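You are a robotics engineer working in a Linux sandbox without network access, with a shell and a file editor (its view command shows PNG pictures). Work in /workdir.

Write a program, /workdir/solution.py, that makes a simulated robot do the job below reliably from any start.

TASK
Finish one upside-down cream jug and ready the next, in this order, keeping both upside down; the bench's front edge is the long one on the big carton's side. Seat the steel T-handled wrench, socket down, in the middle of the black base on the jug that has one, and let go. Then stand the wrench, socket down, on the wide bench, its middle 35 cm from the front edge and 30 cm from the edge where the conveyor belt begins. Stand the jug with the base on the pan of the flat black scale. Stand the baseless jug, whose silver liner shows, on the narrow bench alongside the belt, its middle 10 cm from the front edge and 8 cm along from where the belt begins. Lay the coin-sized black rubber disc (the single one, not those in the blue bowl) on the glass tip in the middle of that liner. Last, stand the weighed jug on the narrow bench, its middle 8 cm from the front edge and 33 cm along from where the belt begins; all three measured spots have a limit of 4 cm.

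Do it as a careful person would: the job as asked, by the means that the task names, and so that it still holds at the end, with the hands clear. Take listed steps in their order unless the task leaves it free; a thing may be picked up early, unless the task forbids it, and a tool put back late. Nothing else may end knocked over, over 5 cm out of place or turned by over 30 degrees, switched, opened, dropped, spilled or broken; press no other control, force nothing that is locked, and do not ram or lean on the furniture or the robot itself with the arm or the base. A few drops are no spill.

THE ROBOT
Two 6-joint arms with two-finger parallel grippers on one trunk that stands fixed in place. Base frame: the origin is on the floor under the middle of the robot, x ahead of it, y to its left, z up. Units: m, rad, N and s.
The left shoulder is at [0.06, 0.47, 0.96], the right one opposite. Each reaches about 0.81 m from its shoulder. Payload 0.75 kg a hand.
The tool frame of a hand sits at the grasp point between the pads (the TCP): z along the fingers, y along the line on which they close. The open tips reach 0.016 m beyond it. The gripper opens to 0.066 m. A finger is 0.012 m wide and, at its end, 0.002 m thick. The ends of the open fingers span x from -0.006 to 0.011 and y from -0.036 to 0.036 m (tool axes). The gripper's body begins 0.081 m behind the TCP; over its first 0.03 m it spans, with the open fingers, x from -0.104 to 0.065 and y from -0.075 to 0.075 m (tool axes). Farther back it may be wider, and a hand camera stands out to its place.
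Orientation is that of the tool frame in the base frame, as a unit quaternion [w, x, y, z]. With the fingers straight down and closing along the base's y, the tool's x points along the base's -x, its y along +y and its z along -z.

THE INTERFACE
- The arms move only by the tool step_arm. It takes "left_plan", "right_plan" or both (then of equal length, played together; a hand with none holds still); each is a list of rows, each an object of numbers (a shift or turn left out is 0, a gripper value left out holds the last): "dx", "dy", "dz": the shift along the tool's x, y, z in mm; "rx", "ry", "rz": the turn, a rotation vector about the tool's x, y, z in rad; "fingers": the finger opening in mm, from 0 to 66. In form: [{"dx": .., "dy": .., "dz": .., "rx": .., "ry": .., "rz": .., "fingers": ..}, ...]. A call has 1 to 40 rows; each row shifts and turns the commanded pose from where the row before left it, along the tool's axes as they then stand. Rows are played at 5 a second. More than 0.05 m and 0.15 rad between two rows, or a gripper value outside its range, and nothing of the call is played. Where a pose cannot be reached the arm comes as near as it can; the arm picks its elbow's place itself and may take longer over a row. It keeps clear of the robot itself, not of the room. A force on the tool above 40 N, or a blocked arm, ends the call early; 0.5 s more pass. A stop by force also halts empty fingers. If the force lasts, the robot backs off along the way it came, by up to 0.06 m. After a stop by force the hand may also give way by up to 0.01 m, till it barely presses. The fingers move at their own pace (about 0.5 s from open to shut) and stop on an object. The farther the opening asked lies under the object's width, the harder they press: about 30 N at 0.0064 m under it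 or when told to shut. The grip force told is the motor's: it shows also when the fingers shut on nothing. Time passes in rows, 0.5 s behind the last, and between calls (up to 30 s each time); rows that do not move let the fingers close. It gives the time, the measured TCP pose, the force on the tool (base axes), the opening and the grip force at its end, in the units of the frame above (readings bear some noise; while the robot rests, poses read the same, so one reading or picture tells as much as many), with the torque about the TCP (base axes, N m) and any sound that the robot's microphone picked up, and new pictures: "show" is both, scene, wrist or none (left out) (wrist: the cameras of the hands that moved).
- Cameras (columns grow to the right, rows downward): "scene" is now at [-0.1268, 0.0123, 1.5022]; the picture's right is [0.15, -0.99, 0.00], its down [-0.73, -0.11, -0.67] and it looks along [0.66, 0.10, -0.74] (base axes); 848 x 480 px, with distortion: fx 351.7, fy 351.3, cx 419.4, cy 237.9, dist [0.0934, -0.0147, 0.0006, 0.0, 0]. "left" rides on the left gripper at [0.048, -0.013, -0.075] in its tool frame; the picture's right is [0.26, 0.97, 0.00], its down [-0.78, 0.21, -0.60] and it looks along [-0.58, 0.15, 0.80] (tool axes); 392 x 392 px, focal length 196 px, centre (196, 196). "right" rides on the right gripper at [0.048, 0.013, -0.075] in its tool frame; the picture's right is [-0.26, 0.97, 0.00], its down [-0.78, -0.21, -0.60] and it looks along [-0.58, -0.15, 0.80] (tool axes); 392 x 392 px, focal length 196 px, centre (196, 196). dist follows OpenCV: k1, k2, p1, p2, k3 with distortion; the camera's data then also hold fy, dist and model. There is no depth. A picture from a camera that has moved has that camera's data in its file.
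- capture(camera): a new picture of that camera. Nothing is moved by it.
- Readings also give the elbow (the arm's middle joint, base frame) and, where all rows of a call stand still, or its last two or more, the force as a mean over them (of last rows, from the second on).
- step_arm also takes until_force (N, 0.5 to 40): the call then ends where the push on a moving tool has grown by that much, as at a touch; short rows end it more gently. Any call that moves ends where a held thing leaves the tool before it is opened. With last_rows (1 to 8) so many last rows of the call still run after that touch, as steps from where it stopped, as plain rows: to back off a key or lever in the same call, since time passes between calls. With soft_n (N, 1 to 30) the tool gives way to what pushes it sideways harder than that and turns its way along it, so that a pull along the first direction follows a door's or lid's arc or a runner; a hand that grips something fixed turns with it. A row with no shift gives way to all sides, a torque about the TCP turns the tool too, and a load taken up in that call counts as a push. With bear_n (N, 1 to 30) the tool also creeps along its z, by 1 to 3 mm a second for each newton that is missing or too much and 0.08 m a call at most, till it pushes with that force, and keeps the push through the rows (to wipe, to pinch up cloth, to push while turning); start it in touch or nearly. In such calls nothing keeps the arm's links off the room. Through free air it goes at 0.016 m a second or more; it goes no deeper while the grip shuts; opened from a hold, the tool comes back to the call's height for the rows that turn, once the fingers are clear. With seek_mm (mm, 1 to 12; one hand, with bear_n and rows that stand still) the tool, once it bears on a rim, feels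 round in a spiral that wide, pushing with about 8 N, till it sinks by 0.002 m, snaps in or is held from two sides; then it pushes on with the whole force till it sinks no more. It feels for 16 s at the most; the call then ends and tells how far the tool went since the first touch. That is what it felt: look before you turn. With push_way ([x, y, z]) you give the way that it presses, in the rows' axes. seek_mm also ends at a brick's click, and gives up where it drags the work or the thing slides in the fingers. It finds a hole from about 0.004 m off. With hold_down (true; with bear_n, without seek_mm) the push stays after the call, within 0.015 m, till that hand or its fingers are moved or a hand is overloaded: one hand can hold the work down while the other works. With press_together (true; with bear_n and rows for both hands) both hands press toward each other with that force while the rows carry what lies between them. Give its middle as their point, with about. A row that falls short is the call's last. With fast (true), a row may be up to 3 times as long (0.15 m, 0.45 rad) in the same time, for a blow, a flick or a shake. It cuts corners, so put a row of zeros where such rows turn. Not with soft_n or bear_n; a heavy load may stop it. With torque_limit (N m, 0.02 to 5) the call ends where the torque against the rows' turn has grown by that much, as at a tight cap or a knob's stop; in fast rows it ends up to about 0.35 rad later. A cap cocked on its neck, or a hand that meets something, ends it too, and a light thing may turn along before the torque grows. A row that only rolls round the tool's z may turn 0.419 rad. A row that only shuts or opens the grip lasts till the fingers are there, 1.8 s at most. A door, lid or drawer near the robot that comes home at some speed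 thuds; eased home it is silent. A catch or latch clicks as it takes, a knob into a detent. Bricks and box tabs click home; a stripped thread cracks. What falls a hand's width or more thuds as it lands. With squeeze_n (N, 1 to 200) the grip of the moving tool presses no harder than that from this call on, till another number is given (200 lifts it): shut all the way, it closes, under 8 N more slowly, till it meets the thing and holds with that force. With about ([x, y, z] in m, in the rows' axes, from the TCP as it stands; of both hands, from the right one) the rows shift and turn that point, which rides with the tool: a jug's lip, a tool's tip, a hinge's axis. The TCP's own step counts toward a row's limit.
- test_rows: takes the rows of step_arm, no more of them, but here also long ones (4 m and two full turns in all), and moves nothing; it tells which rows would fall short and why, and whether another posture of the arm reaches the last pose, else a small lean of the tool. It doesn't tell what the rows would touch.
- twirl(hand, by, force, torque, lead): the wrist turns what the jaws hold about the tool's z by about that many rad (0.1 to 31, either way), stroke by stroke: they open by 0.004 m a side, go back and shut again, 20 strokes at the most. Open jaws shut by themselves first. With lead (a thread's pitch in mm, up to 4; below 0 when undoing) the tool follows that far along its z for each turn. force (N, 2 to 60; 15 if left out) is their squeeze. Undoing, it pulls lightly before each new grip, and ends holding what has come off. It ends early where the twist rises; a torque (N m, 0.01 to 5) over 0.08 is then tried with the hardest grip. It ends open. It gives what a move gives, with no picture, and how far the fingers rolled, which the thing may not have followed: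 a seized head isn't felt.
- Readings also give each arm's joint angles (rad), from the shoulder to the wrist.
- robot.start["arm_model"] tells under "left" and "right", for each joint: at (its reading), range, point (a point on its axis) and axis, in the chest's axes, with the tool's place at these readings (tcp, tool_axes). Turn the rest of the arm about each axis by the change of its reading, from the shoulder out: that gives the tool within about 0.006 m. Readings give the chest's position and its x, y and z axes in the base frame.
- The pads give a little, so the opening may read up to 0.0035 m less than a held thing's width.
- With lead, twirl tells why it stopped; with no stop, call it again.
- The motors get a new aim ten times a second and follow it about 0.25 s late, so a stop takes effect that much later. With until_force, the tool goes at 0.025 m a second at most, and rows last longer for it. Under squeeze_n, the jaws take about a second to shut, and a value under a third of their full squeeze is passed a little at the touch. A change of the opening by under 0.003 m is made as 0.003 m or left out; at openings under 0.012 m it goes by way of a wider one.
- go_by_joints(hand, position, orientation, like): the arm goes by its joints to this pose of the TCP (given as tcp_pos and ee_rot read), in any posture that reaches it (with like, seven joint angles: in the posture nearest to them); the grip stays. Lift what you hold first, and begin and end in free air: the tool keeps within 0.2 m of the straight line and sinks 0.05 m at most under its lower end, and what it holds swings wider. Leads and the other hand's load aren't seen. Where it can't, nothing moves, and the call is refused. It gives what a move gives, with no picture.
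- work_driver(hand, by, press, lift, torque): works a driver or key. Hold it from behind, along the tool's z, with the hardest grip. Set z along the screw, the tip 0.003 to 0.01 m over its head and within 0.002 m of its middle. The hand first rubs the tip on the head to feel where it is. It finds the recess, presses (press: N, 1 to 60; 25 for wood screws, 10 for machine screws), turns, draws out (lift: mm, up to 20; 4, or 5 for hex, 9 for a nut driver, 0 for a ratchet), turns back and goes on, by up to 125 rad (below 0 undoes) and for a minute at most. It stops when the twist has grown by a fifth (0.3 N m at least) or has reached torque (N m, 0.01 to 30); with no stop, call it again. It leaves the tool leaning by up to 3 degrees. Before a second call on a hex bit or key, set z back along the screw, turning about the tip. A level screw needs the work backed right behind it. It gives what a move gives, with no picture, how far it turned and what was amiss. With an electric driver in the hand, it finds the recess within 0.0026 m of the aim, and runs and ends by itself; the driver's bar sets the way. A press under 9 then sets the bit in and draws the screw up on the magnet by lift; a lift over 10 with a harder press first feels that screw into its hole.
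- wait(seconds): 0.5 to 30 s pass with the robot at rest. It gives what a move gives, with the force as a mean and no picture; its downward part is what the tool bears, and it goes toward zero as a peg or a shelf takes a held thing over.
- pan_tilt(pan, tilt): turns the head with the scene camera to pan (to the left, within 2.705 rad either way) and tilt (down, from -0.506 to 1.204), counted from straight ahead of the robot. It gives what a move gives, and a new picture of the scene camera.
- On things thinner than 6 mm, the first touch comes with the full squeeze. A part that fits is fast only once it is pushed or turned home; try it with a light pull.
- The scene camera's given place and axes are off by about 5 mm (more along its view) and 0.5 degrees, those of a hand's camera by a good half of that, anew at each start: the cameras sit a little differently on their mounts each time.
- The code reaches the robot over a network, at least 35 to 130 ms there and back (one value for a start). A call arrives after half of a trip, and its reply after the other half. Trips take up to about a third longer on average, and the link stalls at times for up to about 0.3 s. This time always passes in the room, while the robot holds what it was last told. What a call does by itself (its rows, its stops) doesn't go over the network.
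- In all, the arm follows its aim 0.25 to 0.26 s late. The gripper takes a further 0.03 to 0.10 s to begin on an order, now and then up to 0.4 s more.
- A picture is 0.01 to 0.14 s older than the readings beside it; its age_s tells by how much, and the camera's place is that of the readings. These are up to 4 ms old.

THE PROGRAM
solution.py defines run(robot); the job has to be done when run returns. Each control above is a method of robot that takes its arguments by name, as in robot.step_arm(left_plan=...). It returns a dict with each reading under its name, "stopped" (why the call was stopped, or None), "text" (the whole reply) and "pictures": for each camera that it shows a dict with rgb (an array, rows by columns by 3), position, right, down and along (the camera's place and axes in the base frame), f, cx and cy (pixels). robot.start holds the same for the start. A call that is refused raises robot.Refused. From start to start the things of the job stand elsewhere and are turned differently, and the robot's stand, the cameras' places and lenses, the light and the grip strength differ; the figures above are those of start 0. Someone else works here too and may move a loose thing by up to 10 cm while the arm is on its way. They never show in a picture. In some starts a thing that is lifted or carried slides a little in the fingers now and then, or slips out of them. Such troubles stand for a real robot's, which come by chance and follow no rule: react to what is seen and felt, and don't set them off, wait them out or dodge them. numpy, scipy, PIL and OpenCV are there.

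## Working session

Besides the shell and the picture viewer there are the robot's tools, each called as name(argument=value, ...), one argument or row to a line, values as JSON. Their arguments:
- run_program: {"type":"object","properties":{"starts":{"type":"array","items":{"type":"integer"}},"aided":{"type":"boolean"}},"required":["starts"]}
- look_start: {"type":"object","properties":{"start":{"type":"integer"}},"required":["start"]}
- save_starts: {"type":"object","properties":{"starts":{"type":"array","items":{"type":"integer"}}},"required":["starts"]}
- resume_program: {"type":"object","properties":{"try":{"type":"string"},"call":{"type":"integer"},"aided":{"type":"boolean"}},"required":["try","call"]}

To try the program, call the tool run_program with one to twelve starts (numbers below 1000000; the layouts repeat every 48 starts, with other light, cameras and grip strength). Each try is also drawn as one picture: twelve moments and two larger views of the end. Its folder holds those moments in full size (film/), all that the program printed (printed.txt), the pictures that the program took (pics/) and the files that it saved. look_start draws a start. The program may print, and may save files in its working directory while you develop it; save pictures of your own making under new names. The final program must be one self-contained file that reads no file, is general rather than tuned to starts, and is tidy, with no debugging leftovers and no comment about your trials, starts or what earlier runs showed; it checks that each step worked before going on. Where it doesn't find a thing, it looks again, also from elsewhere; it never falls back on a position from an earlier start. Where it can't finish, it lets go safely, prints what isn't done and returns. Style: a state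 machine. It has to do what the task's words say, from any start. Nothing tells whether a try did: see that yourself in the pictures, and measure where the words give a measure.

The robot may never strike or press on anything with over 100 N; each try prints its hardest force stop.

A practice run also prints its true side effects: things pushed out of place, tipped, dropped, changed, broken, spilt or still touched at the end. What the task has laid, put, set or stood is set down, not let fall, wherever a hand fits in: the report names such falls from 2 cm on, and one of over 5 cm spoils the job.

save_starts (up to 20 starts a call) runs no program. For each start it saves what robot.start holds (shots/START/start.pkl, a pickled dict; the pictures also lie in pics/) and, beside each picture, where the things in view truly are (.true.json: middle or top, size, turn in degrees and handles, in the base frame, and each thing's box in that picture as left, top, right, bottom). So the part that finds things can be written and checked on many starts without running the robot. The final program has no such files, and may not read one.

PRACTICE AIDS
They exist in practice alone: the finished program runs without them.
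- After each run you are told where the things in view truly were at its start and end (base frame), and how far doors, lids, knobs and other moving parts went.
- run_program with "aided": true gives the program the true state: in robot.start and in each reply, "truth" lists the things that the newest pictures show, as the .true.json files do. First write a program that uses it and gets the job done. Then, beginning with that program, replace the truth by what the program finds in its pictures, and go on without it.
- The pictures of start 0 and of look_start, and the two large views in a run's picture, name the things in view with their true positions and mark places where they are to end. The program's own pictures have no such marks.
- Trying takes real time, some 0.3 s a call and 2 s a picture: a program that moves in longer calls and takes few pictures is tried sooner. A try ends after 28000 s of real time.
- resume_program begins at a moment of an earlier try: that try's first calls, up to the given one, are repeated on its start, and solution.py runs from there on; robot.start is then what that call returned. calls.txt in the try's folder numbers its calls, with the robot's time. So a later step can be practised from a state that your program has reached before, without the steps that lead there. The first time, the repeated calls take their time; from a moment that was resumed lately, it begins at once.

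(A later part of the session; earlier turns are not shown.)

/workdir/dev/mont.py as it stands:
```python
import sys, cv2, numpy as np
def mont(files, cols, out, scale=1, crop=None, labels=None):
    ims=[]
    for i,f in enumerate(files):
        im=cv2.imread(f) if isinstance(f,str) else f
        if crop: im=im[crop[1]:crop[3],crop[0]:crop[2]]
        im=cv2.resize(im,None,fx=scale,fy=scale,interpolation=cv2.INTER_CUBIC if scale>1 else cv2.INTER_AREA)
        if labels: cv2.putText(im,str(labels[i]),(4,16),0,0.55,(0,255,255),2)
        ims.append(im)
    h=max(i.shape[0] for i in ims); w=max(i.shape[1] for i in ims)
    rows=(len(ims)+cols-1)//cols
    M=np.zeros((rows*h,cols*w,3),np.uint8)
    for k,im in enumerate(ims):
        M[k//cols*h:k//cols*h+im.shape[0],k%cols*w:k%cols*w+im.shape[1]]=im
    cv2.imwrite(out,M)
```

```bash
cd /workdir; sed -n '154,240p' runs/028_start2/out.txt | grep -v ' S ' | cut -c1-190
```

```text
#168 lay_disc t=351.0 socket w [698. 368. 756.] y-81 t0 z0.72; based va [ 601. -150.  859.] y76 t0 z0.738; baseless [459. -37. 841.] y-2 t0 z0.72; rubber t [ 430. -210.  724.] y-90 t0 z0.72
  #168-168 is_seated False true [  -4.  -173.9 -223. ] t0 dyaw -43.0 cpu 0.0
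  #169-169 choose right z [0.11, 0.42, -0.9] p [ 426.6 -196.3  737.8] q [ 30.1  35.6 111.3  51.8  19.9 -92.5] dyaw -15 q [ 49.7  29.4  70.5   2.   54.7 -11.5] cpu 0.1
  #171 find H Disc 1.00/43 [ 420.3 -212.   717.1] yaw -0.1 tilt [-0.3  0.3] d [-6.8 -9.4 -2.7]
  #173 find H Disc 0.96/66 [ 421.8 -209.3  717.4] yaw -0.1 tilt [-0.1  0.9] d [1.6 2.7 0.3]
  #175 find H Disc 0.96/76 [ 422.7 -208.9  717.8] yaw -0.1 tilt [-0.1  0.8] d [0.9 0.4 0.5]
  #180 find H Disc 0.93/84 [ 423.9 -208.4  717.8] yaw -0.1 tilt [-0.3  1.1] d [ 1.2  0.5 -0. ]
  #174-180 straddle_disc [-1.   1.3 -0.2] cpu 0.2
  #169-181 take w 23.6 off [ -2.5 -11.9  -2.1] skew [-2.8 -0.4  1. ] held-nominal [-0.2 -0.8  0.6] cpu 0.4
  #183 held H Disc 0.89/64 [ 421.9 -209.6  746.5] yaw 0.2 tilt [-0.7 -0.2] d [ 0.1 -0.6 -0.1]
  #182-183 check_load w 23.6 rubber t [ 427. -211.  753.] y-90 t2 z0.748 cpu 0.1
  #185 held H Disc 0.90/65 [ 393.9 -119.6 1089. ] yaw -16.2 tilt [ 6.  -5.6] d [ 0. -0.  0.]
  #185-185 check_load w 23.6 rubber t [ 394. -123. 1094.] y-104 t7 z1.088 cpu 0.0
  #185 find H BaselessJug 0.84/106 [432.  -32.9 718.8] yaw -4.0 tilt [ 0.2 -0.2] d [2.4 2.2 1. ]
  #184-185 compare est [-36.8 -85.3 147.7] [ 7.  -3.6 -0.9] true [-40.  -86.9 147. ] t7 dyaw 33.0 cpu 0.2
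  #187 held H Disc 0.89/64 [431.  -34.9 985.1] yaw -15.4 tilt [-0.1  0.1] d [ 0. -0. -0.]
  #187-187 check_load w 23.6 rubber t [432. -38. 991.] y-104 t1 z0.986 cpu 0.0
  #187 find H BaselessJug 0.78/146 [432.6 -31.9 718.4] yaw -4.0 tilt [ 0.5 -0.1] d [1.8 0.5 0.1]
  #186-187 compare est [-1.4 -1.  43.6] [-0.1  0.  -0.4] true [-2.  -1.9 44. ] t1 dyaw 33.0 cpu 0.3
  #190 held H Disc 0.86/62 [432.3 -34.9 953.6] yaw -15.2 tilt [-0.1  0.3] d [-0. -0. -0.]
  #190-190 check_load w 23.6 rubber t [434. -38. 959.] y-104 t1 z0.955 cpu 0.0
  #190 find H BaselessJug 0.64/94 [431.8 -33.2 718.2] yaw -4.0 tilt [0.  0.1] d [-0.3  0.6 -0.2]
  #189-190 compare est [ 0.2 -1.6 12.3] [-0.2  0.2 -0.2] true [-0.  -1.9 12. ] t1 dyaw 33.0 cpu 0.1
  #190-196 inch [-0.2  1.6 -0. ] lead [-1.5 14.8  0.5 -0.   4.9 -4.4] cpu 0.0
  #197 held H Disc 0.88/63 [432.3 -34.  951.9] yaw -15.2 tilt [-0.2 -0. ] d [-0. -0. -0.]
  #197-197 check_load w 23.6 rubber t [433. -37. 957.] y-104 t1 z0.953 cpu 0.0
  #197 find H BaselessJug 0.69/92 [432.4 -33.2 718.4] yaw -4.0 tilt [-0.  0.] d [0.3 0.2 0.1]
  #196-197 compare est [-0.2 -0.9 10.5] [-0.2 -0.1 -0.2] true [-1.  -0.9 10. ] t1 dyaw 33.0 cpu 0.1
  #197-206 inch [ 0.2  0.9 -8.5] lead [ 1.  24.3  5.9 -2.1  2.4 -4.4] cpu 0.1
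  #207 held H Disc 0.56/40 [433.3 -32.9 943.3] yaw -15.6 tilt [-1.1 -0.7] d [0.6 0.3 0.7]
  #207-207 check_load w 23.6 rubber t [433. -36. 949.] y-106 t7 z0.943 cpu 0.6
  #207 find H BaselessJug 0.77/80 [431.7 -33.  718.6] yaw -4.0 tilt [-0.   0.4] d [0.9 0.3 0.2]
  #206-207 compare est [-0.6 -0.4  1. ] [-0.9  0.4 -0.2] true [-1.   0.1  2. ] t7 dyaw 31.0 cpu 0.7
  #210 held H Disc 0.89/63 [433.  -31.4 956.7] yaw -15.2 tilt [-2.8 -6.8] d [0.1 0.6 0.6]
  #210-210 check_load w 23.6 rubber t [434. -35. 963.] y-106 t7 z0.957 cpu 0.7
  #210 find H BaselessJug 0.72/103 [432.1 -32.7 718.2] yaw -4.0 tilt [ 0.2 -0. ] d [-1.2 -0.8 -0.5]
  #209-210 compare est [ 1.3  1.7 15.5] [-1.  -7.3 -0.2] true [-0.   1.1 16. ] t7 dyaw 31.0 cpu 0.8
  #212 held H Disc 0.90/64 [431.6 -33.5 954.1] yaw -14.9 tilt [ 0.  -0.1] d [-0. -0. -0.]
  #212-212 check_load w 23.6 rubber t [433. -37. 962.] y-105 t2 z0.957 cpu 0.0
  #212 find H BaselessJug 0.71/97 [431.6 -34.3 716.9] yaw -4.0 tilt [-0.   0.1] d [ 0.1 -0.6 -1.2]
  #211-212 compare est [-0.2  0.2 14.2] [ 0.1 -0.1  0.1] true [-1.  -0.9 15. ] t2 dyaw 32.0 cpu 0.1
  #212-242 inch [  0.2  -0.2 -12.2] lead [ 2.8 36.8  6.6 -3.9  4.9 -3.4] cpu 0.1
  #243 held H Disc 0.60/44 [430.1 -37.  944.3] yaw -15.6 tilt [8.8 3.5] d [-3.7 -3.8  1. ]
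  #243-243 check_load w 21.8 rubber t [434. -36. 951.] y-111 t12 z0.944 cpu 0.6
  #243 find H BaselessJug 0.71/79 [432.9 -35.3 717.1] yaw -4.0 tilt [-0.4 -0.1] d [0.1 0.4 0.2]
  #242-243 compare est [1.6 0.3 3.2] [-0.7  0.6 -0.2] true [-0.   0.1  4. ] t12 dyaw 26.0 cpu 0.7
  #244 STOP stretch 0.536 the right arm was stopped: stopped in row 3 (right hand): the held thing left the tool; the commanded pose is now the measured one
Trouble with the disc: the right arm was stopped: stopped in row 3 (right hand): the held thing left the tool; the commanded pose is now the measured one.
  #245 STOP stretch 0.539 the right arm was stopped: stopped in row 3 (right hand): the held thing left the tool; the commanded pose is now the measured one
Trouble while laying the disc on the glass tip: the right arm was stopped: stopped in row 3 (right hand): the held thing left the tool; the commanded pose is now the measured one.
#245 let_go t=442.4 
  #247-248 by_joints [ 44.   22.2  64.3  12.2  68.5 -16.8] [ 44.   22.2  64.3  11.9  68.4 -16.9] t 447.5 cpu 0.0
#248 lay_disc t=447.5 socket w [698. 368. 756.] y-81 t0 z0.72; based va [ 601. -150.  859.] y76 t0 z0.738; baseless [459. -37. 841.] y-2 t0 z0.72; rubber t [427. -32. 952.] y-103 t26 z0.941
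  #249 find H BaselessJug 0.80/128 [431.7 -33.3 716.5] yaw -4.0 tilt [0.2 0.3] d [ 0.6 -0.4 -0.6]
  #249 rest H Disc 0.77/46 [427.4 -28.9 942.6] yaw -14.6 tilt [ -8.3 -23.2] d [-6.3  5.6  2.9]
  #253 find H BaselessJug 0.76/134 [434.3 -29.4 719.1] yaw -10.9 tilt [ 0.9 -0.3] d [0.2 0.6 2.6]
  #253 rest H Disc 0.89/59 [427.1 -28.8 947.6] yaw -13.9 tilt [ -9.7 -24.1] d [-6.5  5.8  5.9]
  #248-253 is_seated False true [-7.   4.1  5. ] t26 dyaw 34.0 cpu 5.9
  #255-255 choose right z [0.34, 0.33, -0.88] p [417.6 -17.2 965.1] q [ 53.7  25.8  77.2  -8.   47.  -45.9] dyaw -38 q [ 49.5  28.7  71.8   2.7  53.  -11.9] cpu 0.1
  #257 find H BaselessJug 0.73/105 [434.3 -45.2 717.6] yaw -11.0 tilt [-1.6 -0.2] d [ 0.6 -3.5 -1. ]
  #259 find H BaselessJug 0.68/133 [432.5 -32.  720. ] yaw -11.0 tilt [0.2 0.2] d [-0.1  1.9  2. ]
  #261 find H BaselessJug 0.68/123 [433.1 -31.6 720.2] yaw -11.0 tilt [ 0.1 -0. ] d [-0.3  0.8  0.2]
  #266 find H BaselessJug 0.64/94 [431.6 -32.5 720.6] yaw -11.0 tilt [-0.4  0.3] d [0.1 1.2 0.4]
  #260-266 straddle_disc [ 1.  -1.3 -0.7] cpu 0.3
  #255-267 take w 23.6 off [ 1.5 -6.8  0.6] skew [-2.3 -0.8  1.5] held-nominal [-0.3  1.2  1. ] cpu 3.1
  #268 STOP stretch 0.519 the right arm was stopped: stopped in row 4 (right hand): the held thing left the tool; the commanded pose is now the measured one
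Trouble while laying the disc on the glass tip: the right arm was stopped: stopped in row 4 (right hand): the held thing left the tool; the commanded pose is now the measured one.
#268 let_go t=496.7 
  #270-271 by_joints [ 55.6  18.3  73.6 -13.   58.7 -36.6] [ 55.6  18.2  73.7 -13.1  58.7 -36.6] t 502.1 cpu 0.0
#271 lay_disc t=502.1 socket w [698. 368. 756.] y-81 t0 z0.72; based va [ 601. -150.  859.] y76 t0 z0.738; baseless [459. -37. 841.] y-2 t0 z0.72; rubber t [430. -30. 952.] y-108 t26 z0.94
  #272 find H BaselessJug 0.80/122 [433.4 -32.9 720.1] yaw -11.0 tilt [-0.1 -0.1] d [ 0.1 -1.6 -0.5]
```

```bash
cd /workdir; cat src/p1*.py
```

```text
# ---------------------------------------------------------------- the things' shapes
# An outline is a table of rows: point, tangent, outward direction, and how the logarithms of red,
# green and blue change on the way out.

CREAM, BRIGHT, DARK, ANY = (-1.2, 0.0, 0.9), (-0.6, -0.4, 0.0), (0.3, 0.7, 0.0), (0.0, 0.0, 0.0)
ON_GREEN, LIT_CREAM = (-0.6, 1.0, 0.0), (-1.1, 0.0, 0.3)
NO_OUTLINE = np.zeros((0, 12))


def rows_of(points, tangents, outward, contrast):
    return np.hstack([np.broadcast_to(part, (len(points), np.shape(part)[-1]))
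                      for part in (points, tangents, outward, contrast)])


def circle(radius, z, count, contrast):
    out = heading(np.linspace(0, 2 * np.pi, count, endpoint=False))
    return rows_of(radius * out + z * UP, np.cross(UP, out), out, contrast)


def segment(a, b, outward, count, contrast):
    return rows_of(np.linspace(a, b, count), unit(np.subtract(b, a)), outward, contrast)


def rectangle(middle, half_x, half_y, rounding, count, contrast):
    sides = [(s * AHEAD, half_x, LEFT * (half_y - rounding)) for s in (1, -1)]
    sides += [(s * LEFT, half_y, AHEAD * (half_x - rounding)) for s in (1, -1)]
    return np.vstack([segment(middle + out * half - span, middle + out * half + span, out, count, contrast)
                      for out, half, span in sides])


def flanks(z, radius, eye, contrast):
    """The two side lines of an upright body of revolution, as seen from the eye."""
    slope = np.gradient(radius, z)
    cosine = (radius + slope * (eye[2] - z)) / length(eye[:2])
    keep = np.tile(np.abs(cosine) < 0.97, 2)
    half = np.arccos(np.clip(cosine, -1, 1))
    out = heading(bearing(eye) + np.r_[half, -half])
    points = np.tile(radius, 2)[:, None] * out + np.tile(z, 2)[:, None] * UP
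    normal = out - np.tile(slope, 2)[:, None] * UP
    return rows_of(points, unit(np.cross(normal, eye - points)), normal, contrast)[keep]


def tube(path, half_width, half_depth, eye, contrast):
    """The two side lines of a bar whose path lies in the x-z plane; its width lies along y."""
    along = unit(np.gradient(path, axis=0))
    across, out = np.cross(along, LEFT), unit(np.cross(along, eye - path))
    wide, deep = half_width * out[:, 1:2], half_depth * (out * across).sum(1, keepdims=True)
    reach = (half_width * wide * LEFT + half_depth * deep * across) / np.hypot(wide, deep)
    return np.vstack([rows_of(path + s * reach, along, s * out, contrast) for s in (1, -1)])


def egg(middle, half_axes, eye, count, contrast):
    """The outline of an ellipsoid."""
    sight = (eye - middle) / half_axes
    first, angles = unit(np.cross(sight, [0.6, 0.8, 0.0])), np.linspace(0, 2 * np.pi, count, endpoint=False)[:, None]
    out = np.cos(angles) * first + np.sin(angles) * np.cross(unit(sight), first)
    points = sight / (sight @ sight) + out * np.sqrt(max(1 - 1 / (sight @ sight), 0))
    return rows_of(middle + points * half_axes, unit(np.cross(sight, out) * half_axes), unit(points / half_axes), contrast)


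def cylinder_gap(points, radius, low, high):
    side, end = length(points[..., :2]) - radius, np.maximum(points[..., 2] - high, low - points[..., 2])
    return np.where((side > 0) & (end > 0), np.hypot(side, end), np.maximum(side, end))


class Shape:
    """A thing in its own frame: the origin is under its axis, on what it stands on."""

    top = 0.0                  # height of the part that is seen best
    symmetry = 2 * np.pi       # the turn after which it looks the same
    middle = np.zeros(3)       # the point that is put on a measured spot
    least_share = 0.45         # of its outline in view that must lie on edges of the picture
    least_count = 35           # of such points

    def flare(self, eye):
        """By how much a thin bright rim seems wider on each side."""
        return 0.002 * min(length(eye - self.top * UP), 0.4)

    def dense(self, count, eye):
        """The number of points on a line: more of them from close by, where only a part is in view."""
        return int(count * np.clip(0.3 / length(eye - self.top * UP), 1, 2.5))

    def round_outline(self, eye):
        return NO_OUTLINE

    def turning_outline(self, eye):
        return NO_OUTLINE

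    def hulls(self, eye):
        """Sets of points whose hulls together cover it."""
        return [self.round_outline(eye)[:, :3], self.turning_outline(eye)[:, :3]]

    def gap(self, points):
        """Distance to the surface, below zero inside."""
        return np.ones(points.shape[:-1])

    def room(self, points):
        """The same, for keeping clear of it."""
        return self.gap(points)

    def has_colour(self, view, pose):
        return True

    def gripped(self, width, across):
        """Its shape between fingers that close along across."""
        return self

    def outline(self, eye, round_part=True, turning_part=True):
        """The rows that the thing does not hide itself."""
        rows = np.vstack([self.round_outline(eye) if round_part else NO_OUTLINE,
                          self.turning_outline(eye) if turning_part else NO_OUTLINE])
        steps = np.minimum(length(eye - rows[:, :3]), 0.25)[:, None] * np.linspace(0.1, 1, 36) ** 2
        sight = rows[:, None, :3] + unit(eye - rows[:, :3])[:, None] * steps[..., None]
        return rows[self.gap(sight).min(1, initial=1) > -0.0006]


class Jug(Shape):
    """Upside down, with its handle toward x and its spout opposite."""

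    top = 0.242
    middle = 0.0125 * AHEAD    # halfway between the axis and the middle with the handle counted in
    RIM, BORE = 0.0762, 0.074
    HEIGHTS = np.array([0.02, 0.06, 0.11, 0.16, 0.20, 0.242])
    RADII = np.array([0.0485, 0.0603, 0.0713, 0.0756, 0.0773, 0.0777])
    HANDLE = np.array([[0.086, 0, 0.197], [0.100, 0, 0.190], [0.111, 0, 0.170], [0.118, 0, 0.140], [0.122, 0, 0.110],
                       [0.120, 0, 0.080], [0.113, 0, 0.051], [0.104, 0, 0.037], [0.082, 0, 0.035]])
    HANDLE_SIZE = np.array([0.0114, 0.0057])
    SPOUT = np.array([[-0.050, 0, 0.028], [-0.060, 0, 0.015]])
    SPOUT_SIZE = 0.017

    def radius(self, z):
        return np.interp(z, self.HEIGHTS, self.RADII)

    def round_outline(self, eye):
        z = np.linspace(0.03, 0.232, 22)
        wall = np.interp(length(eye[:2]), [0.07, 0.12], [0.0, 0.0013])    # from the side, the wall shows past the rim
        rim = circle(self.RIM + wall + self.flare(eye), self.top, self.dense(60, eye), LIT_CREAM)
        return np.vstack([flanks(z, self.radius(z), eye, CREAM), rim[rim[:, 6:9] @ eye < self.RIM]])

    def handle(self, eye):
        path = np.vstack([np.linspace(a, b, 3, endpoint=False) for a, b in zip(self.HANDLE, self.HANDLE[1:])])
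        return tube(path, *self.HANDLE_SIZE, eye, CREAM)

    def spout(self, eye):
        end = egg(self.SPOUT[1], self.SPOUT_SIZE, eye, 20, CREAM)
        return np.vstack([tube(np.linspace(*self.SPOUT, 5), self.SPOUT_SIZE, self.SPOUT_SIZE, eye, CREAM),
                          end[end[:, 6:9] @ unit(self.SPOUT[1] - self.SPOUT[0]) > 0.15]])

    def turning_outline(self, eye):
        """Handle and spout, less what runs along the body's outline; before the body they are cream on cream."""
        rows = np.vstack([self.handle(eye), self.spout(eye)])
        sight = rows[:, None, :3] + unit(eye - rows[:, :3])[:, None] * np.linspace(-0.2, 0.25, 46)[:, None]
        passes = Jug.gap(self, sight).min(1)
        rows[passes < 0, 9:] = ANY
        return rows[np.abs(passes) > 0.006]

    def hulls(self, eye):
        return [part(eye)[:, :3] for part in (self.round_outline, self.handle, self.spout)]

    def gap(self, points):
        return cylinder_gap(points, self.radius(points[..., 2]) - 0.0005, 0.0, self.top)

    def room(self, points):
        return np.minimum(self.gap(points), length(points[..., None, :] - self.HANDLE).min(-1) - 0.015)

    def skin(self):
        rings = [circle(radius, z, 20, ANY)[:, :3] for radius, z in zip(self.RADII, self.HEIGHTS)]
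        return np.vstack(rings + [self.HANDLE + 0.008 * AHEAD])

    def darkness(self, view, pose):
        """How much darker the top's middle is than the body."""
        eye = pose.local(view.pose.p)
        body = circle(0.0755, self.top, 40, ANY)[:, :3]
        if length(eye[:2]) > 0.2:
            body = 0.077 * heading(bearing(eye) + np.linspace(-0.8, 0.8, 15)) + 0.2 * UP
        return view.colour(pose.put(body))[0] - view.colour(pose.put(circle(0.052, self.top, 40, ANY)[:, :3]))[0]


class BasedJug(Jug):
    SEAT, LIP = 0.244, 0.0095  # the height of the floor in the base's middle, and of the ring over it
    RING, RECESS, CROWN = 0.061, 0.0371, 0.2532
    LUG_HALF, LUG_TOP = 0.0019, 0.2522

    def round_outline(self, eye):
        return np.vstack([super().round_outline(eye), circle(self.RECESS, self.CROWN, self.dense(32, eye), ANY),
                          circle(self.BORE - self.flare(eye), self.top, self.dense(70, eye), DARK)])

    def turning_outline(self, eye):
        lugs = [segment(0.029 * out + side, 0.0352 * out + side, side - self.LUG_TOP * UP, 5, BRIGHT)
                for out in heading(np.arange(4) * np.pi / 2)
                for side in np.outer([1, -1], self.LUG_HALF * np.cross(UP, out)) + self.LUG_TOP * UP]
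        return np.vstack([super().turning_outline(eye), *lugs[:8 * (length(eye - self.top * UP) < 0.3)]])

    def gap(self, points):
        return np.minimum(super().gap(points), cylinder_gap(points, self.RING, 0.2, self.CROWN - 0.001))

    def has_colour(self, view, pose):
        return self.darkness(view, pose) > 0.4


class BaselessJug(Jug):
    SEAT, LIP = 0.223, 0.007   # the height of the liner's dome, and of the glass tip over it
    LINER = np.array([0.0633, 0.0633, 0.0445])

    def round_outline(self, eye):
        bore = circle(self.BORE - self.flare(eye), self.top, self.dense(40, eye), DARK)
        return np.vstack([super().round_outline(eye), bore])

    def liner(self, eye):
        """The dome's outline, as far as it shows through the opening."""
        rows = egg((self.SEAT - self.LINER[2]) * UP, self.LINER, eye, self.dense(36, eye), ANY)
        opening = rows[:, :3] + (eye - rows[:, :3]) * (self.top - rows[:, 2:3]) / (eye[2] - rows[:, 2:3])
        return rows[(length(opening[:, :2]) < self.BORE - 0.004) & (rows[:, 2] > 0.185)]

    def outline(self, eye, round_part=True, turning_part=True):
        near = round_part and length(eye - self.top * UP) < 0.35
        return np.vstack([super().outline(eye, round_part, turning_part), self.liner(eye) if near else NO_OUTLINE])

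    def has_colour(self, view, pose):
        return self.darkness(view, pose) < 0.9


class Wrench(Shape):
    """Socket down, with its rod along x."""

    top = 0.06
    symmetry = np.pi
    leanings = [0.07, 0.16, 0.27]    # beside its seat
    OUTER, INNER, RIM_HEIGHT = 0.035, 0.0323, 0.0604
    ROD_HEIGHT, ROD_HALF, ROD_RADIUS, TAPE_RADIUS = 0.0663, 0.11, 0.0048, 0.0061

    def round_outline(self, eye):
        count, z = self.dense(40, eye), np.linspace(0.006, 0.05, self.dense(8, eye))
        return np.vstack([circle(self.OUTER + self.flare(eye), self.RIM_HEIGHT, count, BRIGHT),
                          circle(self.INNER - self.flare(eye), self.RIM_HEIGHT, count, DARK),
                          flanks(z, np.full(len(z), self.OUTER), eye, ANY), circle(self.OUTER, 0.0, count, ANY)])

    def rod(self, count):
        return np.linspace(-1, 1, count)[:, None] * (self.ROD_HALF - 0.004) * AHEAD + self.ROD_HEIGHT * UP

    def turning_outline(self, eye):
        rod = self.rod(self.dense(36, eye))
        radius = np.where(np.abs(rod[:, :1]) < 0.024, self.TAPE_RADIUS, self.ROD_RADIUS)
        return tube(rod, radius, radius, eye, ANY)

    def hulls(self, eye):
        rod = self.rod(23)[:, None] + np.roll(circle(self.ROD_RADIUS, 0.0, 8, ANY)[:, :3], 1, 1)
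        return [self.round_outline(eye)[:, :3], rod.reshape(-1, 3)]

    def gap(self, points):
        on_rod = np.clip(points[..., :1], -self.ROD_HALF, self.ROD_HALF) * AHEAD + self.ROD_HEIGHT * UP
        return np.minimum(cylinder_gap(points, self.OUTER, 0.0, self.top), length(points - on_rod) - self.ROD_RADIUS)

    def skin(self):
        return np.vstack([self.rod(11)] + [circle(self.OUTER, z, 12, ANY)[:, :3] for z in (0.0, self.top)])


class WrenchedJug(BasedJug):
    """With the wrench on it, at a pose in the jug's frame."""

    def __init__(self, pose):
        self.wrench, self.pose = Wrench(), pose

    def on_top(self, rows):
        return rows_of(self.pose.put(rows[:, :3]), rows[:, 3:6] @ self.pose.R.T, rows[:, 6:9] @ self.pose.R.T, rows[:, 9:])

    def round_outline(self, eye):
        return np.vstack([super().round_outline(eye), self.on_top(self.wrench.round_outline(self.pose.local(eye)))])

    def turning_outline(self, eye):
        return np.vstack([super().turning_outline(eye), self.on_top(self.wrench.turning_outline(self.pose.local(eye)))])

    def gap(self, points):
        return np.minimum(super().gap(points), self.wrench.gap(self.pose.local(points)))

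    def has_colour(self, view, pose):
        return True


class Disc(Shape):
    top = 0.002
    symmetry = 0.0
    least_share, least_count = 0.7, 12
    leanings = [0.45]          # beside its seat
    RADIUS, EDGE, KNOB, HEIGHT = 0.0145, 0.0012, 0.0059, 0.0073

    def __init__(self, squash=np.eye(3)):
        self.squash = squash

    def gripped(self, width, across):
        return Disc(np.eye(3) - max(1 - (width + 0.0005) / (2 * self.RADIUS), 0) * np.outer(across, across))

    def round_outline(self, eye):
        rim = circle(self.RADIUS - self.flare(eye), 0.0, self.dense(32, eye), DARK)
        facing, close = rim[:, 6:9] @ unit(eye * [1, 1, 0]), length(eye) < 0.21
        rim[facing < 0, 2] = self.EDGE
        rim[(facing > 0.4) & close, 9:] = ANY    # on the liner, its darker mirror image lies on this side
        knob = circle(self.KNOB, self.HEIGHT, 20, np.negative(DARK))
        rows = np.vstack([rim, knob[(knob[:, 6:9] @ eye > 0) & close]])
        rows[:, :3], rows[:, 3:6] = rows[:, :3] @ self.squash, rows[:, 3:6] @ self.squash
        return rows

    def skin(self):
        return circle(self.RADIUS, 0.0, 6, ANY)[:, :3]

    def has_colour(self, view, pose):
        """Black and not green, with brighter things all round it."""
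        own = view.colour(pose.put(np.vstack([circle(r, self.top, 16, ANY)[:, :3] for r in (0.005, 0.01)])))
        around = view.colours(pose.put(np.vstack([circle(r, 0.0, 24, ANY)[:, :3] for r in (0.021, 0.03)])))
        return len(around) > 15 and np.mean(around[:, 1] > own[1] + 0.3) > 0.75 and own[1] - own[0] < 0.25


class Stack(Shape):
    """The tall pile of spare bases, which the hands must keep off."""

    top = 0.19
    symmetry = 0.0
    RADIUS = 0.072

    def round_outline(self, eye):
        rim = circle(self.RADIUS, self.top, 40, DARK)
        return np.vstack([flanks(np.linspace(0.01, 0.18, 20), np.full(20, self.RADIUS), eye, DARK),
                          rim[rim[:, 6:9] @ eye < self.RADIUS], circle(self.RADIUS, 0.0, 40, DARK)])

    def gap(self, points):
        return cylinder_gap(points, self.RADIUS, 0.0, self.top)


class Scale(Shape):
    """Its display lies toward -y."""

    top = 0.018
    middle = np.array([0.0, 0.018, 0.0])
    HALF = np.array([0.085, 0.11])
    DISPLAY = np.array([0.016, -0.087, 0.019, 0.0135])

    def turning_outline(self, eye):
        return np.vstack([rectangle(self.top * UP, *self.HALF, 0.015, 20, ON_GREEN),
                          rectangle(np.r_[self.DISPLAY[:2], self.top], *self.DISPLAY[2:], 0.003, 4, BRIGHT)])

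    def room(self, points):
        return np.max(np.abs(points) - [*self.HALF, self.top], -1)


class Bench(Shape):
    """The origin is where the front edge meets the line at which the belt begins; x points inward."""

    least_share = 0.4
    WHITE, GREY = (1.0, -0.3, 0.0), (-0.9, 1.0, 0.0)

    def turning_outline(self, eye):
        return np.vstack([segment((0.012, -0.5, 0), (0.012, 0.5, 0), -AHEAD, 50, self.WHITE),
                          segment((0.0, -0.5, 0), (0.0, 0.5, 0), -AHEAD, 25, BRIGHT),
                          segment((0.42, 0.0, 0), (0.9, 0.0, 0), LEFT, 35, self.GREY),
                          segment((0.42, -0.016, 0), (0.9, -0.016, 0), -LEFT, 35, self.GREY),
                          segment((0.346, -0.2, 0), (0.346, -0.01, 0), -AHEAD, 12, BRIGHT),
                          segment((0.391, -0.2, 0), (0.391, -0.025, 0), AHEAD, 12, BRIGHT)])


class Fingers(Shape):
    """In the tool's frame. The y of a point on a finger is counted from its pad."""

    EDGES = np.array([[[0.0, -0.2, 18.1], [-20.7, 5.5, -37.5]],
                      [[7.9, 0.8, 17.9], [12.2, 10.4, -3.5]],
                      [[5.8, 0.2, 15.6], [2.2, 0.1, 15.4]]]) / 1000
    BLADE = np.array([[8, -0.5, 16], [0, -0.5, 16], [8, 2.5, 16], [0, 2.5, 16], [15.5, 17, -18], [13, 2, -18],
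                      [-25, 6, -48], [-25, 30, -48], [15, 25, -40], [15, 4, -40]]) / 1000
    KNUCKLE = np.array([[x, y, z] for x, z in ((-22, -50), (-22, -70), (20, -32), (27, -42), (27, -70))
                        for y in (4, 60)]) / 1000

    def __init__(self, opening):
        self.opening = opening

    def both(self, points):
        return [(points + self.opening / 2 * LEFT) * [1, side, 1] for side in (1, -1)]

    def turning_outline(self, eye):
        return np.vstack([segment(*edge, out, count, DARK) for edges, side in zip(self.both(self.EDGES), (1, -1))
                          for edge, out, count in zip(edges, (-side * LEFT, side * LEFT + UP, UP), (30, 16, 6))])

    def hulls(self, eye):
        return self.both(self.BLADE) + self.both(self.KNUCKLE)
```

```bash
cd /workdir; cat src/p2*.py; sed -n 1,101p src/p0*.py
```

```text
# ---------------------------------------------------------------- seeing

def camera_of(picture):
    u, _, vt = np.linalg.svd(np.array([picture["right"], picture["down"], picture["along"]], float).T)
    return Pose(np.array(picture["position"], float), u @ vt)


class View:
    """A picture with its camera, whose axes are the picture's right, its down and the line of sight."""

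    def __init__(self, picture, pose=None):
        self.pose = pose or camera_of(picture)
        self.focal = np.array([picture["f"], picture.get("fy", picture["f"])], float)
        self.centre = np.array([picture["cx"], picture["cy"]], float) - 0.5
        self.distortion = np.array(picture.get("dist", np.zeros(5)), float)
        self.rgb = picture["rgb"]
        self.image = np.log(cv2.GaussianBlur(picture["rgb"].astype(np.float32), (0, 0), 0.7) + 12)
        soft = cv2.GaussianBlur(self.image, (0, 0), 1.1)
        self.slopes = [cv2.Sobel(soft, cv2.CV_32F, *way, scale=0.125) for way in ((1, 0), (0, 1))]
        self.free = np.pad(np.ones(np.subtract(self.image.shape[:2], 6), np.uint8), 3)

    def project(self, points):
        q = self.pose.local(points)
        depth = np.maximum(q[..., 2], 1e-3)
        x, y = q[..., 0] / depth, q[..., 1] / depth
        if self.distortion.any():
            k1, k2, p1, p2, k3 = self.distortion
            r2 = np.minimum(x * x + y * y, 3.0)
            g = 1 + r2 * (k1 + r2 * (k2 + r2 * k3))
            x, y = x * g + 2 * p1 * x * y + p2 * (r2 + 2 * x * x), y * g + p1 * (r2 + 2 * y * y) + 2 * p2 * x * y
        return np.stack([x, y], -1) * self.focal + self.centre

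    def sample(self, image, pixels):
        flat = np.clip(pixels, -1e4, 1e4).astype(np.float32).reshape(-1, 2)
        sheet = np.pad(flat, ((0, 512 - len(flat) % 512), (0, 0))).reshape(-1, 512, 2)
        values = cv2.remap(image, sheet, None, cv2.INTER_LINEAR).reshape((-1,) + image.shape[2:])
        return values[:len(flat)].reshape(pixels.shape[:-1] + image.shape[2:])

    def sees(self, pixels):
        return self.sample(self.free, pixels) > 0

    def colours(self, points):
        """Logarithms of red, green and blue at those of the points that are in view."""
        pixels = self.project(points)
        return self.sample(self.image, pixels)[self.sees(pixels)]

    def colour(self, points):
        values = self.colours(points)
        return np.median(values, 0) if len(values) else np.full(3, np.nan)

    def hide(self, points):
        """Takes the hull of the points out of the part of the picture that is looked at."""
        points = points[self.pose.local(points)[:, 2] > 0.004]
        if len(points) > 2:
            hull = cv2.convexHull(np.clip(self.project(points), -3000, 3000).round().astype(np.int32))
            cv2.fillPoly(self.free, [hull], 0)
            cv2.polylines(self.free, [hull], True, 0, 4)

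    def without(self, *things):
        """This view less what the given (shape, pose) pairs cover."""
        view = copy(self)
        view.free = self.free.copy()
        for shape, pose in things:
            for points in shape.hulls(pose.local(self.pose.p)):
                view.hide(pose.put(points))
        return view

    def lay(self, rows, pose):
        """Pixels of an outline, and its outward normals in the picture."""
        points = pose.put(rows[:, :3])
        pixels = self.project(points)
        along = self.project(points + 1e-4 * rows[:, 3:6] @ pose.R.T) - pixels
        outward = self.project(points + 1e-4 * rows[:, 6:9] @ pose.R.T) - pixels
        normals = unit(along[:, ::-1] * [1, -1])
        return pixels, normals * np.where((normals * outward).sum(1) < 0, -1, 1)[:, None]

    def match(self, rows, pose, shifts):
        """For each shift of the pose, a score for the outline's points lying on slopes of their kind."""
        normals = self.lay(rows, pose)[1]
        pixels = self.project(pose.put(rows[:, :3]) + shifts[:, None])
        right, down = (self.sample(slope, pixels) for slope in self.slopes)
        across = step_of(right * normals[:, :1] + down * normals[:, 1:], rows[:, 9:])
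        along = step_of(right * normals[:, 1:] - down * normals[:, :1], rows[:, 9:])
        return ((np.clip((across - np.abs(along)) / 0.04, -0.3, 1) - 0.25) * self.sees(pixels)).sum(1)

    def edges(self, pixels, normals, contrast, reach):
        """How far along each normal the best edge of its kind lies, and how much it is to be trusted."""
        steps = np.arange(-reach - 1, reach + 1.01, 0.5)
        at = pixels[:, None] + normals[:, None] * steps[:, None]
        values, seen = self.sample(self.image, at), self.sees(at)
        slope = step_of(values[:, 2:] - values[:, :-2], contrast[:, None]) * (seen[:, 2:] & seen[:, :-2])
        before, here, after, offsets = slope[:, :-2], slope[:, 1:-1], slope[:, 2:], steps[2:-2]
        peaks = np.where((here >= after) & (here > before) & seen[:, 4:] & seen[:, :-4], np.maximum(here, 0), 0)
        best = np.argmax(np.sqrt(peaks) * (1 - 0.5 * (offsets / reach) ** 2), 1)
        a, b, c, peak = (part[np.arange(len(pixels)), best] for part in (before, here, after, peaks))
        between = np.clip(0.25 * (a - c) / np.minimum(a - 2 * b + c, -1e-6), -0.5, 0.5)
        return offsets[best] + between, np.clip(peak / 0.04 - 0.5, 0, 1) * self.sees(pixels)


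def step_of(change, contrast):
    """The size of a change of colour, counted with its sign where a kind of contrast is expected."""
    signed, size = np.einsum("...i,...i", change, contrast), np.sqrt(np.einsum("...i,...i", change, change))
    return np.where(contrast.any(-1), signed, 0.5 * size)


class Sighting(NamedTuple):
    pose: Pose
    share: float    # of the outline in view that lies on edges
    count: int      # points of the outline that lie on edges

    def merit(self):
        """Points on edges count for a sighting, the other points in view against it."""
        return self.count * (1.6 - 0.6 / max(self.share, 0.01))

    def or_better(self, *others):
        """This sighting, unless one of the others is clearly better."""
        best = max(others, key=Sighting.merit)
        return best if best.merit() > self.merit() + max(0.08 * self.merit(), 2) else self


def leading(scored, count):
    return [item for _, item in sorted(scored, key=lambda pair: -pair[0])[:count]]


def fit(view, shape, pose, spread, expected=None, reaches=(6, 4, 2.5, 2, 1.5)):
    """Moves the pose till the outline lies on the picture's edges.

    spread: how far it may lie from the expected pose, as shifts of the shape's top and as turns."""
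    expected, spread, top = expected or pose, np.array(spread, float), shape.top * UP
    for reach in reaches:
        rows = shape.outline(pose.local(view.pose.p))
        pixels, normals = view.lay(rows, pose)
        offsets, trust = view.edges(pixels, normals, rows[:, 9:], reach)
        targets = pixels + normals * offsets[:, None]
        for _ in range(3):
            points, pivot = pose.put(rows[:, :3]), pose.put(top)
            pixels = view.project(points)
            miss = ((targets - pixels) * normals).sum(1)
            pull = np.stack([((view.project(points + 1e-5 * e) - pixels) * normals).sum(1) * 1e5 for e in np.eye(3)], 1)
            J = np.hstack([pull, np.cross(points - pivot, pull)]) * spread
            weight = trust / (1 + (miss / max(0.5, reach / 4)) ** 2)
            off = np.r_[pivot - expected.put(top), turn_of(pose.R @ expected.R.T)] / spread
            step = spread * np.linalg.solve(J.T @ (J * weight[:, None]) + np.eye(6), J.T @ (weight * miss) - off)
            pose = pose.turned(step[3:], pivot).shifted(step[:3])
    count = int(((trust > 0.5) & (np.abs(miss) < 0.9)).sum())
    return Sighting(pose, count / max(view.sees(pixels).sum(), 1), count)


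def search(view, shape, near, extent, turns, most):
    """The poses that suit the picture best: up to extent (x, y, z) from near, turned by one of the turns."""
    step = 2.5 * length(near.put(shape.top * UP) - view.pose.p) / view.focal[0]
    tiles = np.ceil(np.array(extent[:2]) / 0.04).astype(int)
    half = np.r_[extent[:2] / tiles, extent[2]]
    shifts = grid(*[np.linspace(-h, h, 2 * int(h / s + 0.5) + 1) * (h > s / 2) for h, s in zip(half, (step, step, 2 * step))])
    rough = []
    for middle in grid(*[h * np.arange(1 - n, n, 2) for h, n in zip(half, (*tiles, 1))]):
        pose = near.shifted(middle)
        scores = view.match(shape.outline(pose.local(view.pose.p), turning_part=False), pose, shifts)
        rough.append((scores.max(), pose, scores))
    found, is_round = [], len(shape.round_outline(AHEAD + UP)) > 0
    for best, pose, scores in sorted(rough, key=lambda tile: -tile[0])[:2 * most if is_round else None]:
        good = np.argsort(-scores)[:12 if is_round else None]
        for angle in turns:
            turned = pose @ upright(np.zeros(3), angle)
            rows = shape.outline(turned.local(view.pose.p), round_part=False)
            total = scores[good] + view.match(rows, turned, shifts[good])
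            found.append((total.max(), turned.shifted(shifts[good[total.argmax()]])))
    poses = []
    for pose in leading(found, None):
        if len(poses) < most and all(length(pose.p - other.p) > 3 * step or abs(wrap(pose.yaw() - other.yaw())) > 0.5
                                     for other in poses):
            poses.append(pose)
    return poses


def find(view, shape, near, extent, spread, swing=0.12, most=3, sway=0.0):
    """The best sighting up to extent from near, turned by up to swing and tilted by up to sway; or None."""
    swing, found = min(swing, shape.symmetry / 2), []
    turns = np.linspace(-swing, swing, 2 * int(swing / (0.04 if swing < 0.5 else 0.09)) + 1)
    for tilt in grid([0, -sway, sway], [0, -sway, sway], [0])[:9 if sway else 1]:
        for pose in search(view, shape, near.turned(tilt, near.put(shape.top * UP)), np.array(extent), turns, most):
            seen = fit(view, shape, pose, spread, Pose(np.r_[pose.p[:2], near.p[2]], pose.R))
            if (seen.share >= shape.least_share and seen.count >= shape.least_count
                    and (extent[0] < 0.02 or shape.has_colour(view, seen.pose))):
                found.append(seen)
        if any(seen.share > 0.8 for seen in found):
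            break
    return max(found, key=Sighting.merit, default=None)


def refit(view, shape, seen, guesses, shifts, spread, reaches):
    """The sighting, or a clearly better one that starts from a shifted guess, or from a turn about its axis."""
    tried = []
    for pose in guesses:
        scores = view.match(shape.outline(pose.local(view.pose.p), turning_part=False), pose, shifts)
        tried.append((scores.max(), pose.shifted(shifts[scores.argmax()])))
    seen = seen.or_better(*[fit(view, shape, pose, spread, reaches=reaches) for pose in leading(tried, 8)])
    spun = [seen.pose @ upright(np.zeros(3), by) for by in np.linspace(-0.24, 0.24, 8)] if shape.symmetry else []
    return seen.or_better(seen, *[fit(view, shape, pose, spread, reaches=(3, 2, 1.5)) for pose in spun])


def find_held(view, shape, tool, last):
    """The best sighting of a thing that may have slid or swung between the pads since its last pose."""
    spread = [0.0015] * 3 + [0.02] * 3 if isinstance(shape, Disc) else [0.004] * 3 + [0.06, 0.06, 0.015]
    unmoved, best = fit(view, shape, last, [1e-6] * 6, reaches=(1.5,)), fit(view, shape, last, spread)
    if best.share < 0.8:
        shifts = grid(np.linspace(-0.015, 0.015, 21), [-0.002, 0, 0.002], np.linspace(-0.006, 0.015, 12)) @ tool.R.T
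        level = unit(np.cross(tool.R[:, 1], UP))
        guesses = [last.turned(swing * tool.R[:, 1] + roll * level, tool.p)
                   for swing, roll in grid(np.linspace(-0.3, 0.3, 11), np.linspace(-0.12, 0.12, 5))]
        best = refit(view, shape, best, guesses, shifts, spread, (6, 4, 2.5, 2, 1.5))
    return unmoved.or_better(best)


def find_resting(view, shape, seat):
    """The best sighting of a thing that lies in its seat, or beside it and leaning."""
    spread, reaches = [0.003, 0.003, 0.003, 0.06, 0.06, 0.04], (3, 2.5, 2, 1.5)
    best = fit(view, shape, seat, spread, reaches=reaches)
    guesses = [seat.turned(lean * heading(toward), seat.p)
               for lean, toward in [(0.0, 0.0), *grid(shape.leanings, np.arange(12) * np.pi / 6)]]
    for extent, enough in ((0.012, 0.88), (0.026, 0.7)):
        if best.share < enough:
            shifts = grid(*[np.arange(-extent, extent + 0.001, 0.0015)] * 2, [0.0, 0.004, 0.008])
            best = refit(view, shape, best, guesses, shifts, spread, reaches)
    return best


def find_fingers(pictures, stated, opening):
    """How the dark fingers lie if their hand's camera sits as stated, from the brightest pixels of its pictures."""
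    view = View(dict(pictures[0], rgb=np.max([picture["rgb"] for picture in pictures], 0)), stated)
    fingers, home = Fingers(opening), upright(np.zeros(3))
    rows, shifts = fingers.turning_outline(None), grid(*[np.arange(-10, 11) / 1000] * 3)
    rows = rows[rows[:, 2] > 0.0]
    grey, normals = cv2.GaussianBlur(view.image.mean(2), (0, 0), 1.3), view.lay(rows, home)[1]
    pixels = view.project(rows[:, :3] + shifts[:, None])
    outside = np.minimum(view.sample(grey, pixels + 2 * normals), view.sample(grey, pixels + 6 * normals))
    rough = home.shifted(shifts[(outside - view.sample(grey, pixels - 2 * normals)).sum(1).argmax()])
    return fit(view, fingers, rough, [0.003] * 3 + [0.005] * 3, home, reaches=(3, 2.5, 2))
"""Finishes one upside-down jug and readies the next, as a state machine.

The head camera finds the bench and the things. A hand's own camera then measures each thing
against the fingers before it is taken, and every step is checked before the next one begins.
"""
from contextlib import suppress
from copy import copy
from itertools import combinations, groupby, product
from typing import NamedTuple

import cv2
import numpy as np
from scipy.spatial.transform import Rotation

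# ---------------------------------------------------------------- geometry

AHEAD, LEFT, UP = np.eye(3)


class Trouble(Exception):
    """A step did not work; the state machine looks again and retries."""


class Refusal(Trouble):
    """The robot did not take a call, and nothing has moved."""


class Overload(Trouble):
    """A move was stopped by force."""


def unit(v):
    return v / np.maximum(np.linalg.norm(v, axis=-1, keepdims=True), 1e-12)


def length(v):
    return np.linalg.norm(v, axis=-1)


def wrap(angle, period=2 * np.pi):
    return (angle + period / 2) % period - period / 2


def turn(vector):
    return cv2.Rodrigues(np.asarray(vector, float))[0]


def turn_of(R):
    return Rotation.from_matrix(R).as_rotvec()


def heading(angle):
    return np.stack([np.cos(angle), np.sin(angle), np.zeros_like(angle, float)], -1)


def bearing(v):
    return np.arctan2(v[1], v[0])


def grid(*axes):
    return np.stack(np.meshgrid(*axes, indexing="ij"), -1).reshape(-1, len(axes))


class Pose(NamedTuple):
    p: np.ndarray
    R: np.ndarray

    def __matmul__(self, other):
        return Pose(self.p + self.R @ other.p, self.R @ other.R)

    def inverse(self):
        return Pose(-self.R.T @ self.p, self.R.T)

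    def put(self, points):
        return points @ self.R.T + self.p

    def local(self, points):
        return (points - self.p) @ self.R

    def shifted(self, by):
        return Pose(self.p + by, self.R)

    def turned(self, by, about):
        R = turn(by)
        return Pose(about + R @ (self.p - about), R @ self.R)

    def yaw(self):
        return bearing(self.R[:, 0])

    def tilt(self):
        """The turn that has taken the z axis away from the vertical."""
        return unit(np.cross(UP, self.R[:, 2])) * np.arccos(np.clip(self.R[2, 2], -1, 1))


def upright(p, yaw=0.0):
    return Pose(np.array(p, float), turn(yaw * UP))


def fingers_down(p, yaw, lean):
    """Fingers down, leaning forward toward the heading yaw and closing across it; the camera is behind."""
    return Pose(np.array(p, float), turn(yaw * UP) @ turn((np.pi - lean) * LEFT))
```

```bash
cd /workdir; cat dev/mo.py; cat /tmp/tip.py; cat dev/rec.py | head -60; ls runs/028_start6 runs/028_start6/ov | head -20; ls -d tries* */ | head -30
```

```text
import sys,glob,cv2; sys.path.insert(0,'/workdir/dev')
from mont import mont
cols,scale=int(sys.argv[1]),float(sys.argv[2]); ims=[]
for a in sys.argv[3:]:
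    if 'start' in a: run=a; continue
    n=''.join(c for c in a if c.isdigit()); sh=a[len(n):]
    f=sorted(glob.glob(f'/workdir/runs/{run}/ov/{int(n):03d}_*{sh}*.jpg'))[-1]
    ims.append(cv2.imread(f))
h=min(i.shape[0] for i in ims); ims=[i[:h] for i in ims]
import numpy as np
while len(ims)%cols: ims.append(ims[0]*0)
im=np.vstack([np.hstack(ims[i:i+cols]) for i in range(0,len(ims),cols)])
cv2.imwrite('/workdir/view/a.png',cv2.resize(im,None,fx=scale,fy=scale,interpolation=cv2.INTER_AREA))
import sys,re; sys.path.insert(0,'/workdir/dev')
from job import *; import rec
np.set_printoptions(suppress=True,precision=1,linewidth=220)
for run in sys.argv[1:]:
    L=rec.load('/workdir/runs/'+run)
    for l in open(f'/workdir/runs/{run}/out.txt'):
        m=re.match(r'\s*#\d+-(\d+) compare est \[([^\]]*)\]',l)
        if not m: continue
        n=int(m.group(1)); T=L[n][2].get('truth') or []; est=np.array(m.group(2).split(),float)
        d=rec.thing(T,'rubber tip guard'); t=rec.thing(T,'glass tip of the liner')
        if d and t and d['centre'][2]>.9 and est[2]<50:
            true=(np.array(d['centre'])-t['top'])*1000
            print(run,n,'est',est,'true',true,'t',d['tilt'],'err',(est-true)[:2],'tip',t['top'])
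    print(t)
import pickle, cv2, numpy as np, time, copy
def pack(r):
    r=dict(r); r.pop('text',None) if len(r.get('text',''))>3000 else None
    P={}
    for k,c in r.get('pictures',{}).items():
        c=dict(c); c['rgb']=cv2.imencode('.png',c['rgb'],[cv2.IMWRITE_PNG_COMPRESSION,1])[1]; P[k]=c
    r['pictures']=P
    return r
def unpack(r):
    for c in r.get('pictures',{}).values():
        if c['rgb'].ndim<3: c['rgb']=cv2.imdecode(c['rgb'],cv2.IMREAD_COLOR)
    return r
class Rec:
    def __init__(s,robot):
        s.robot=robot; s.start=robot.start; s.Refused=robot.Refused; s.f=open('log.pkl','wb'); s.n=0
        s.last=robot.start; s.truth=robot.start.get('truth')
        pickle.dump(('start',{},pack(robot.start)),s.f)
    def __getattr__(s,name):
        def call(**kw):
            try: r=getattr(s.robot,name)(**kw)
            except s.Refused as e:
                s.note('refused',n=s.n,name=name,kw=kw,why=str(e)); print(f'  #{s.n} REFUSED {name} {e}'); raise
            s.n+=1; s.last=r
            if 'truth' in r: s.truth=r['truth']
            pickle.dump((name,kw,pack(r)),s.f); s.f.flush()
            return r
        return call
    def note(s,tag,**kw):
        pickle.dump(('note',dict(tag=tag,**kw),{}),s.f); s.f.flush()
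def load(path,notes=False):
    import os
    if os.path.isdir(path): path+='/log.pkl'
    out=[]
    with open(path,'rb') as f:
        while True:
            try: n,k,r=pickle.load(f)
            except EOFError: break
            if n=='note' and not notes: continue
            out.append((n,k,unpack(r)))
    return out
def thing(truth,name,near=None):
    T=[t for t in truth if t['name']==name]
    if near is not None: T.sort(key=lambda t:np.linalg.norm(np.array(t.get('centre',t.get('top')))[:len(near)]-near))
    return T[0] if T else None
def restore(J,m):
    S=pickle.load(open('/workdir/dev/state.pkl','rb'))
    def back(x): return getattr(m,x[0])(*[back(v) for v in x[1]]) if isinstance(x,tuple) and isinstance(x[0],str) else x
    for h,d in S['arms'].items():
        for n,v in d.items(): setattr(J.arms[h],n,back(v))
    J.things={n:back(p) for n,p in S['things'].items()}; J.bench=back(S['bench'])
runs/028_start6:
calls.txt
film
film.png
job.py
log.pkl
out.txt
ov
pics
printed.txt
solution.py

runs/028_start6/ov:
014_001_BasedJug.jpg
014_002_BaselessJug.jpg
014_003_Stack.jpg
014_004_Wrench.jpg
014_005_Wrench.jpg
016_006_Wrench.jpg
018_007_Wrench.jpg
dev/
pics/
runs/
shots/
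src/
src_bak_0340/
src_bak_0430/
src_bak_0600/
start0/
view/ls: cannot access 'tries*': No such file or directory
```

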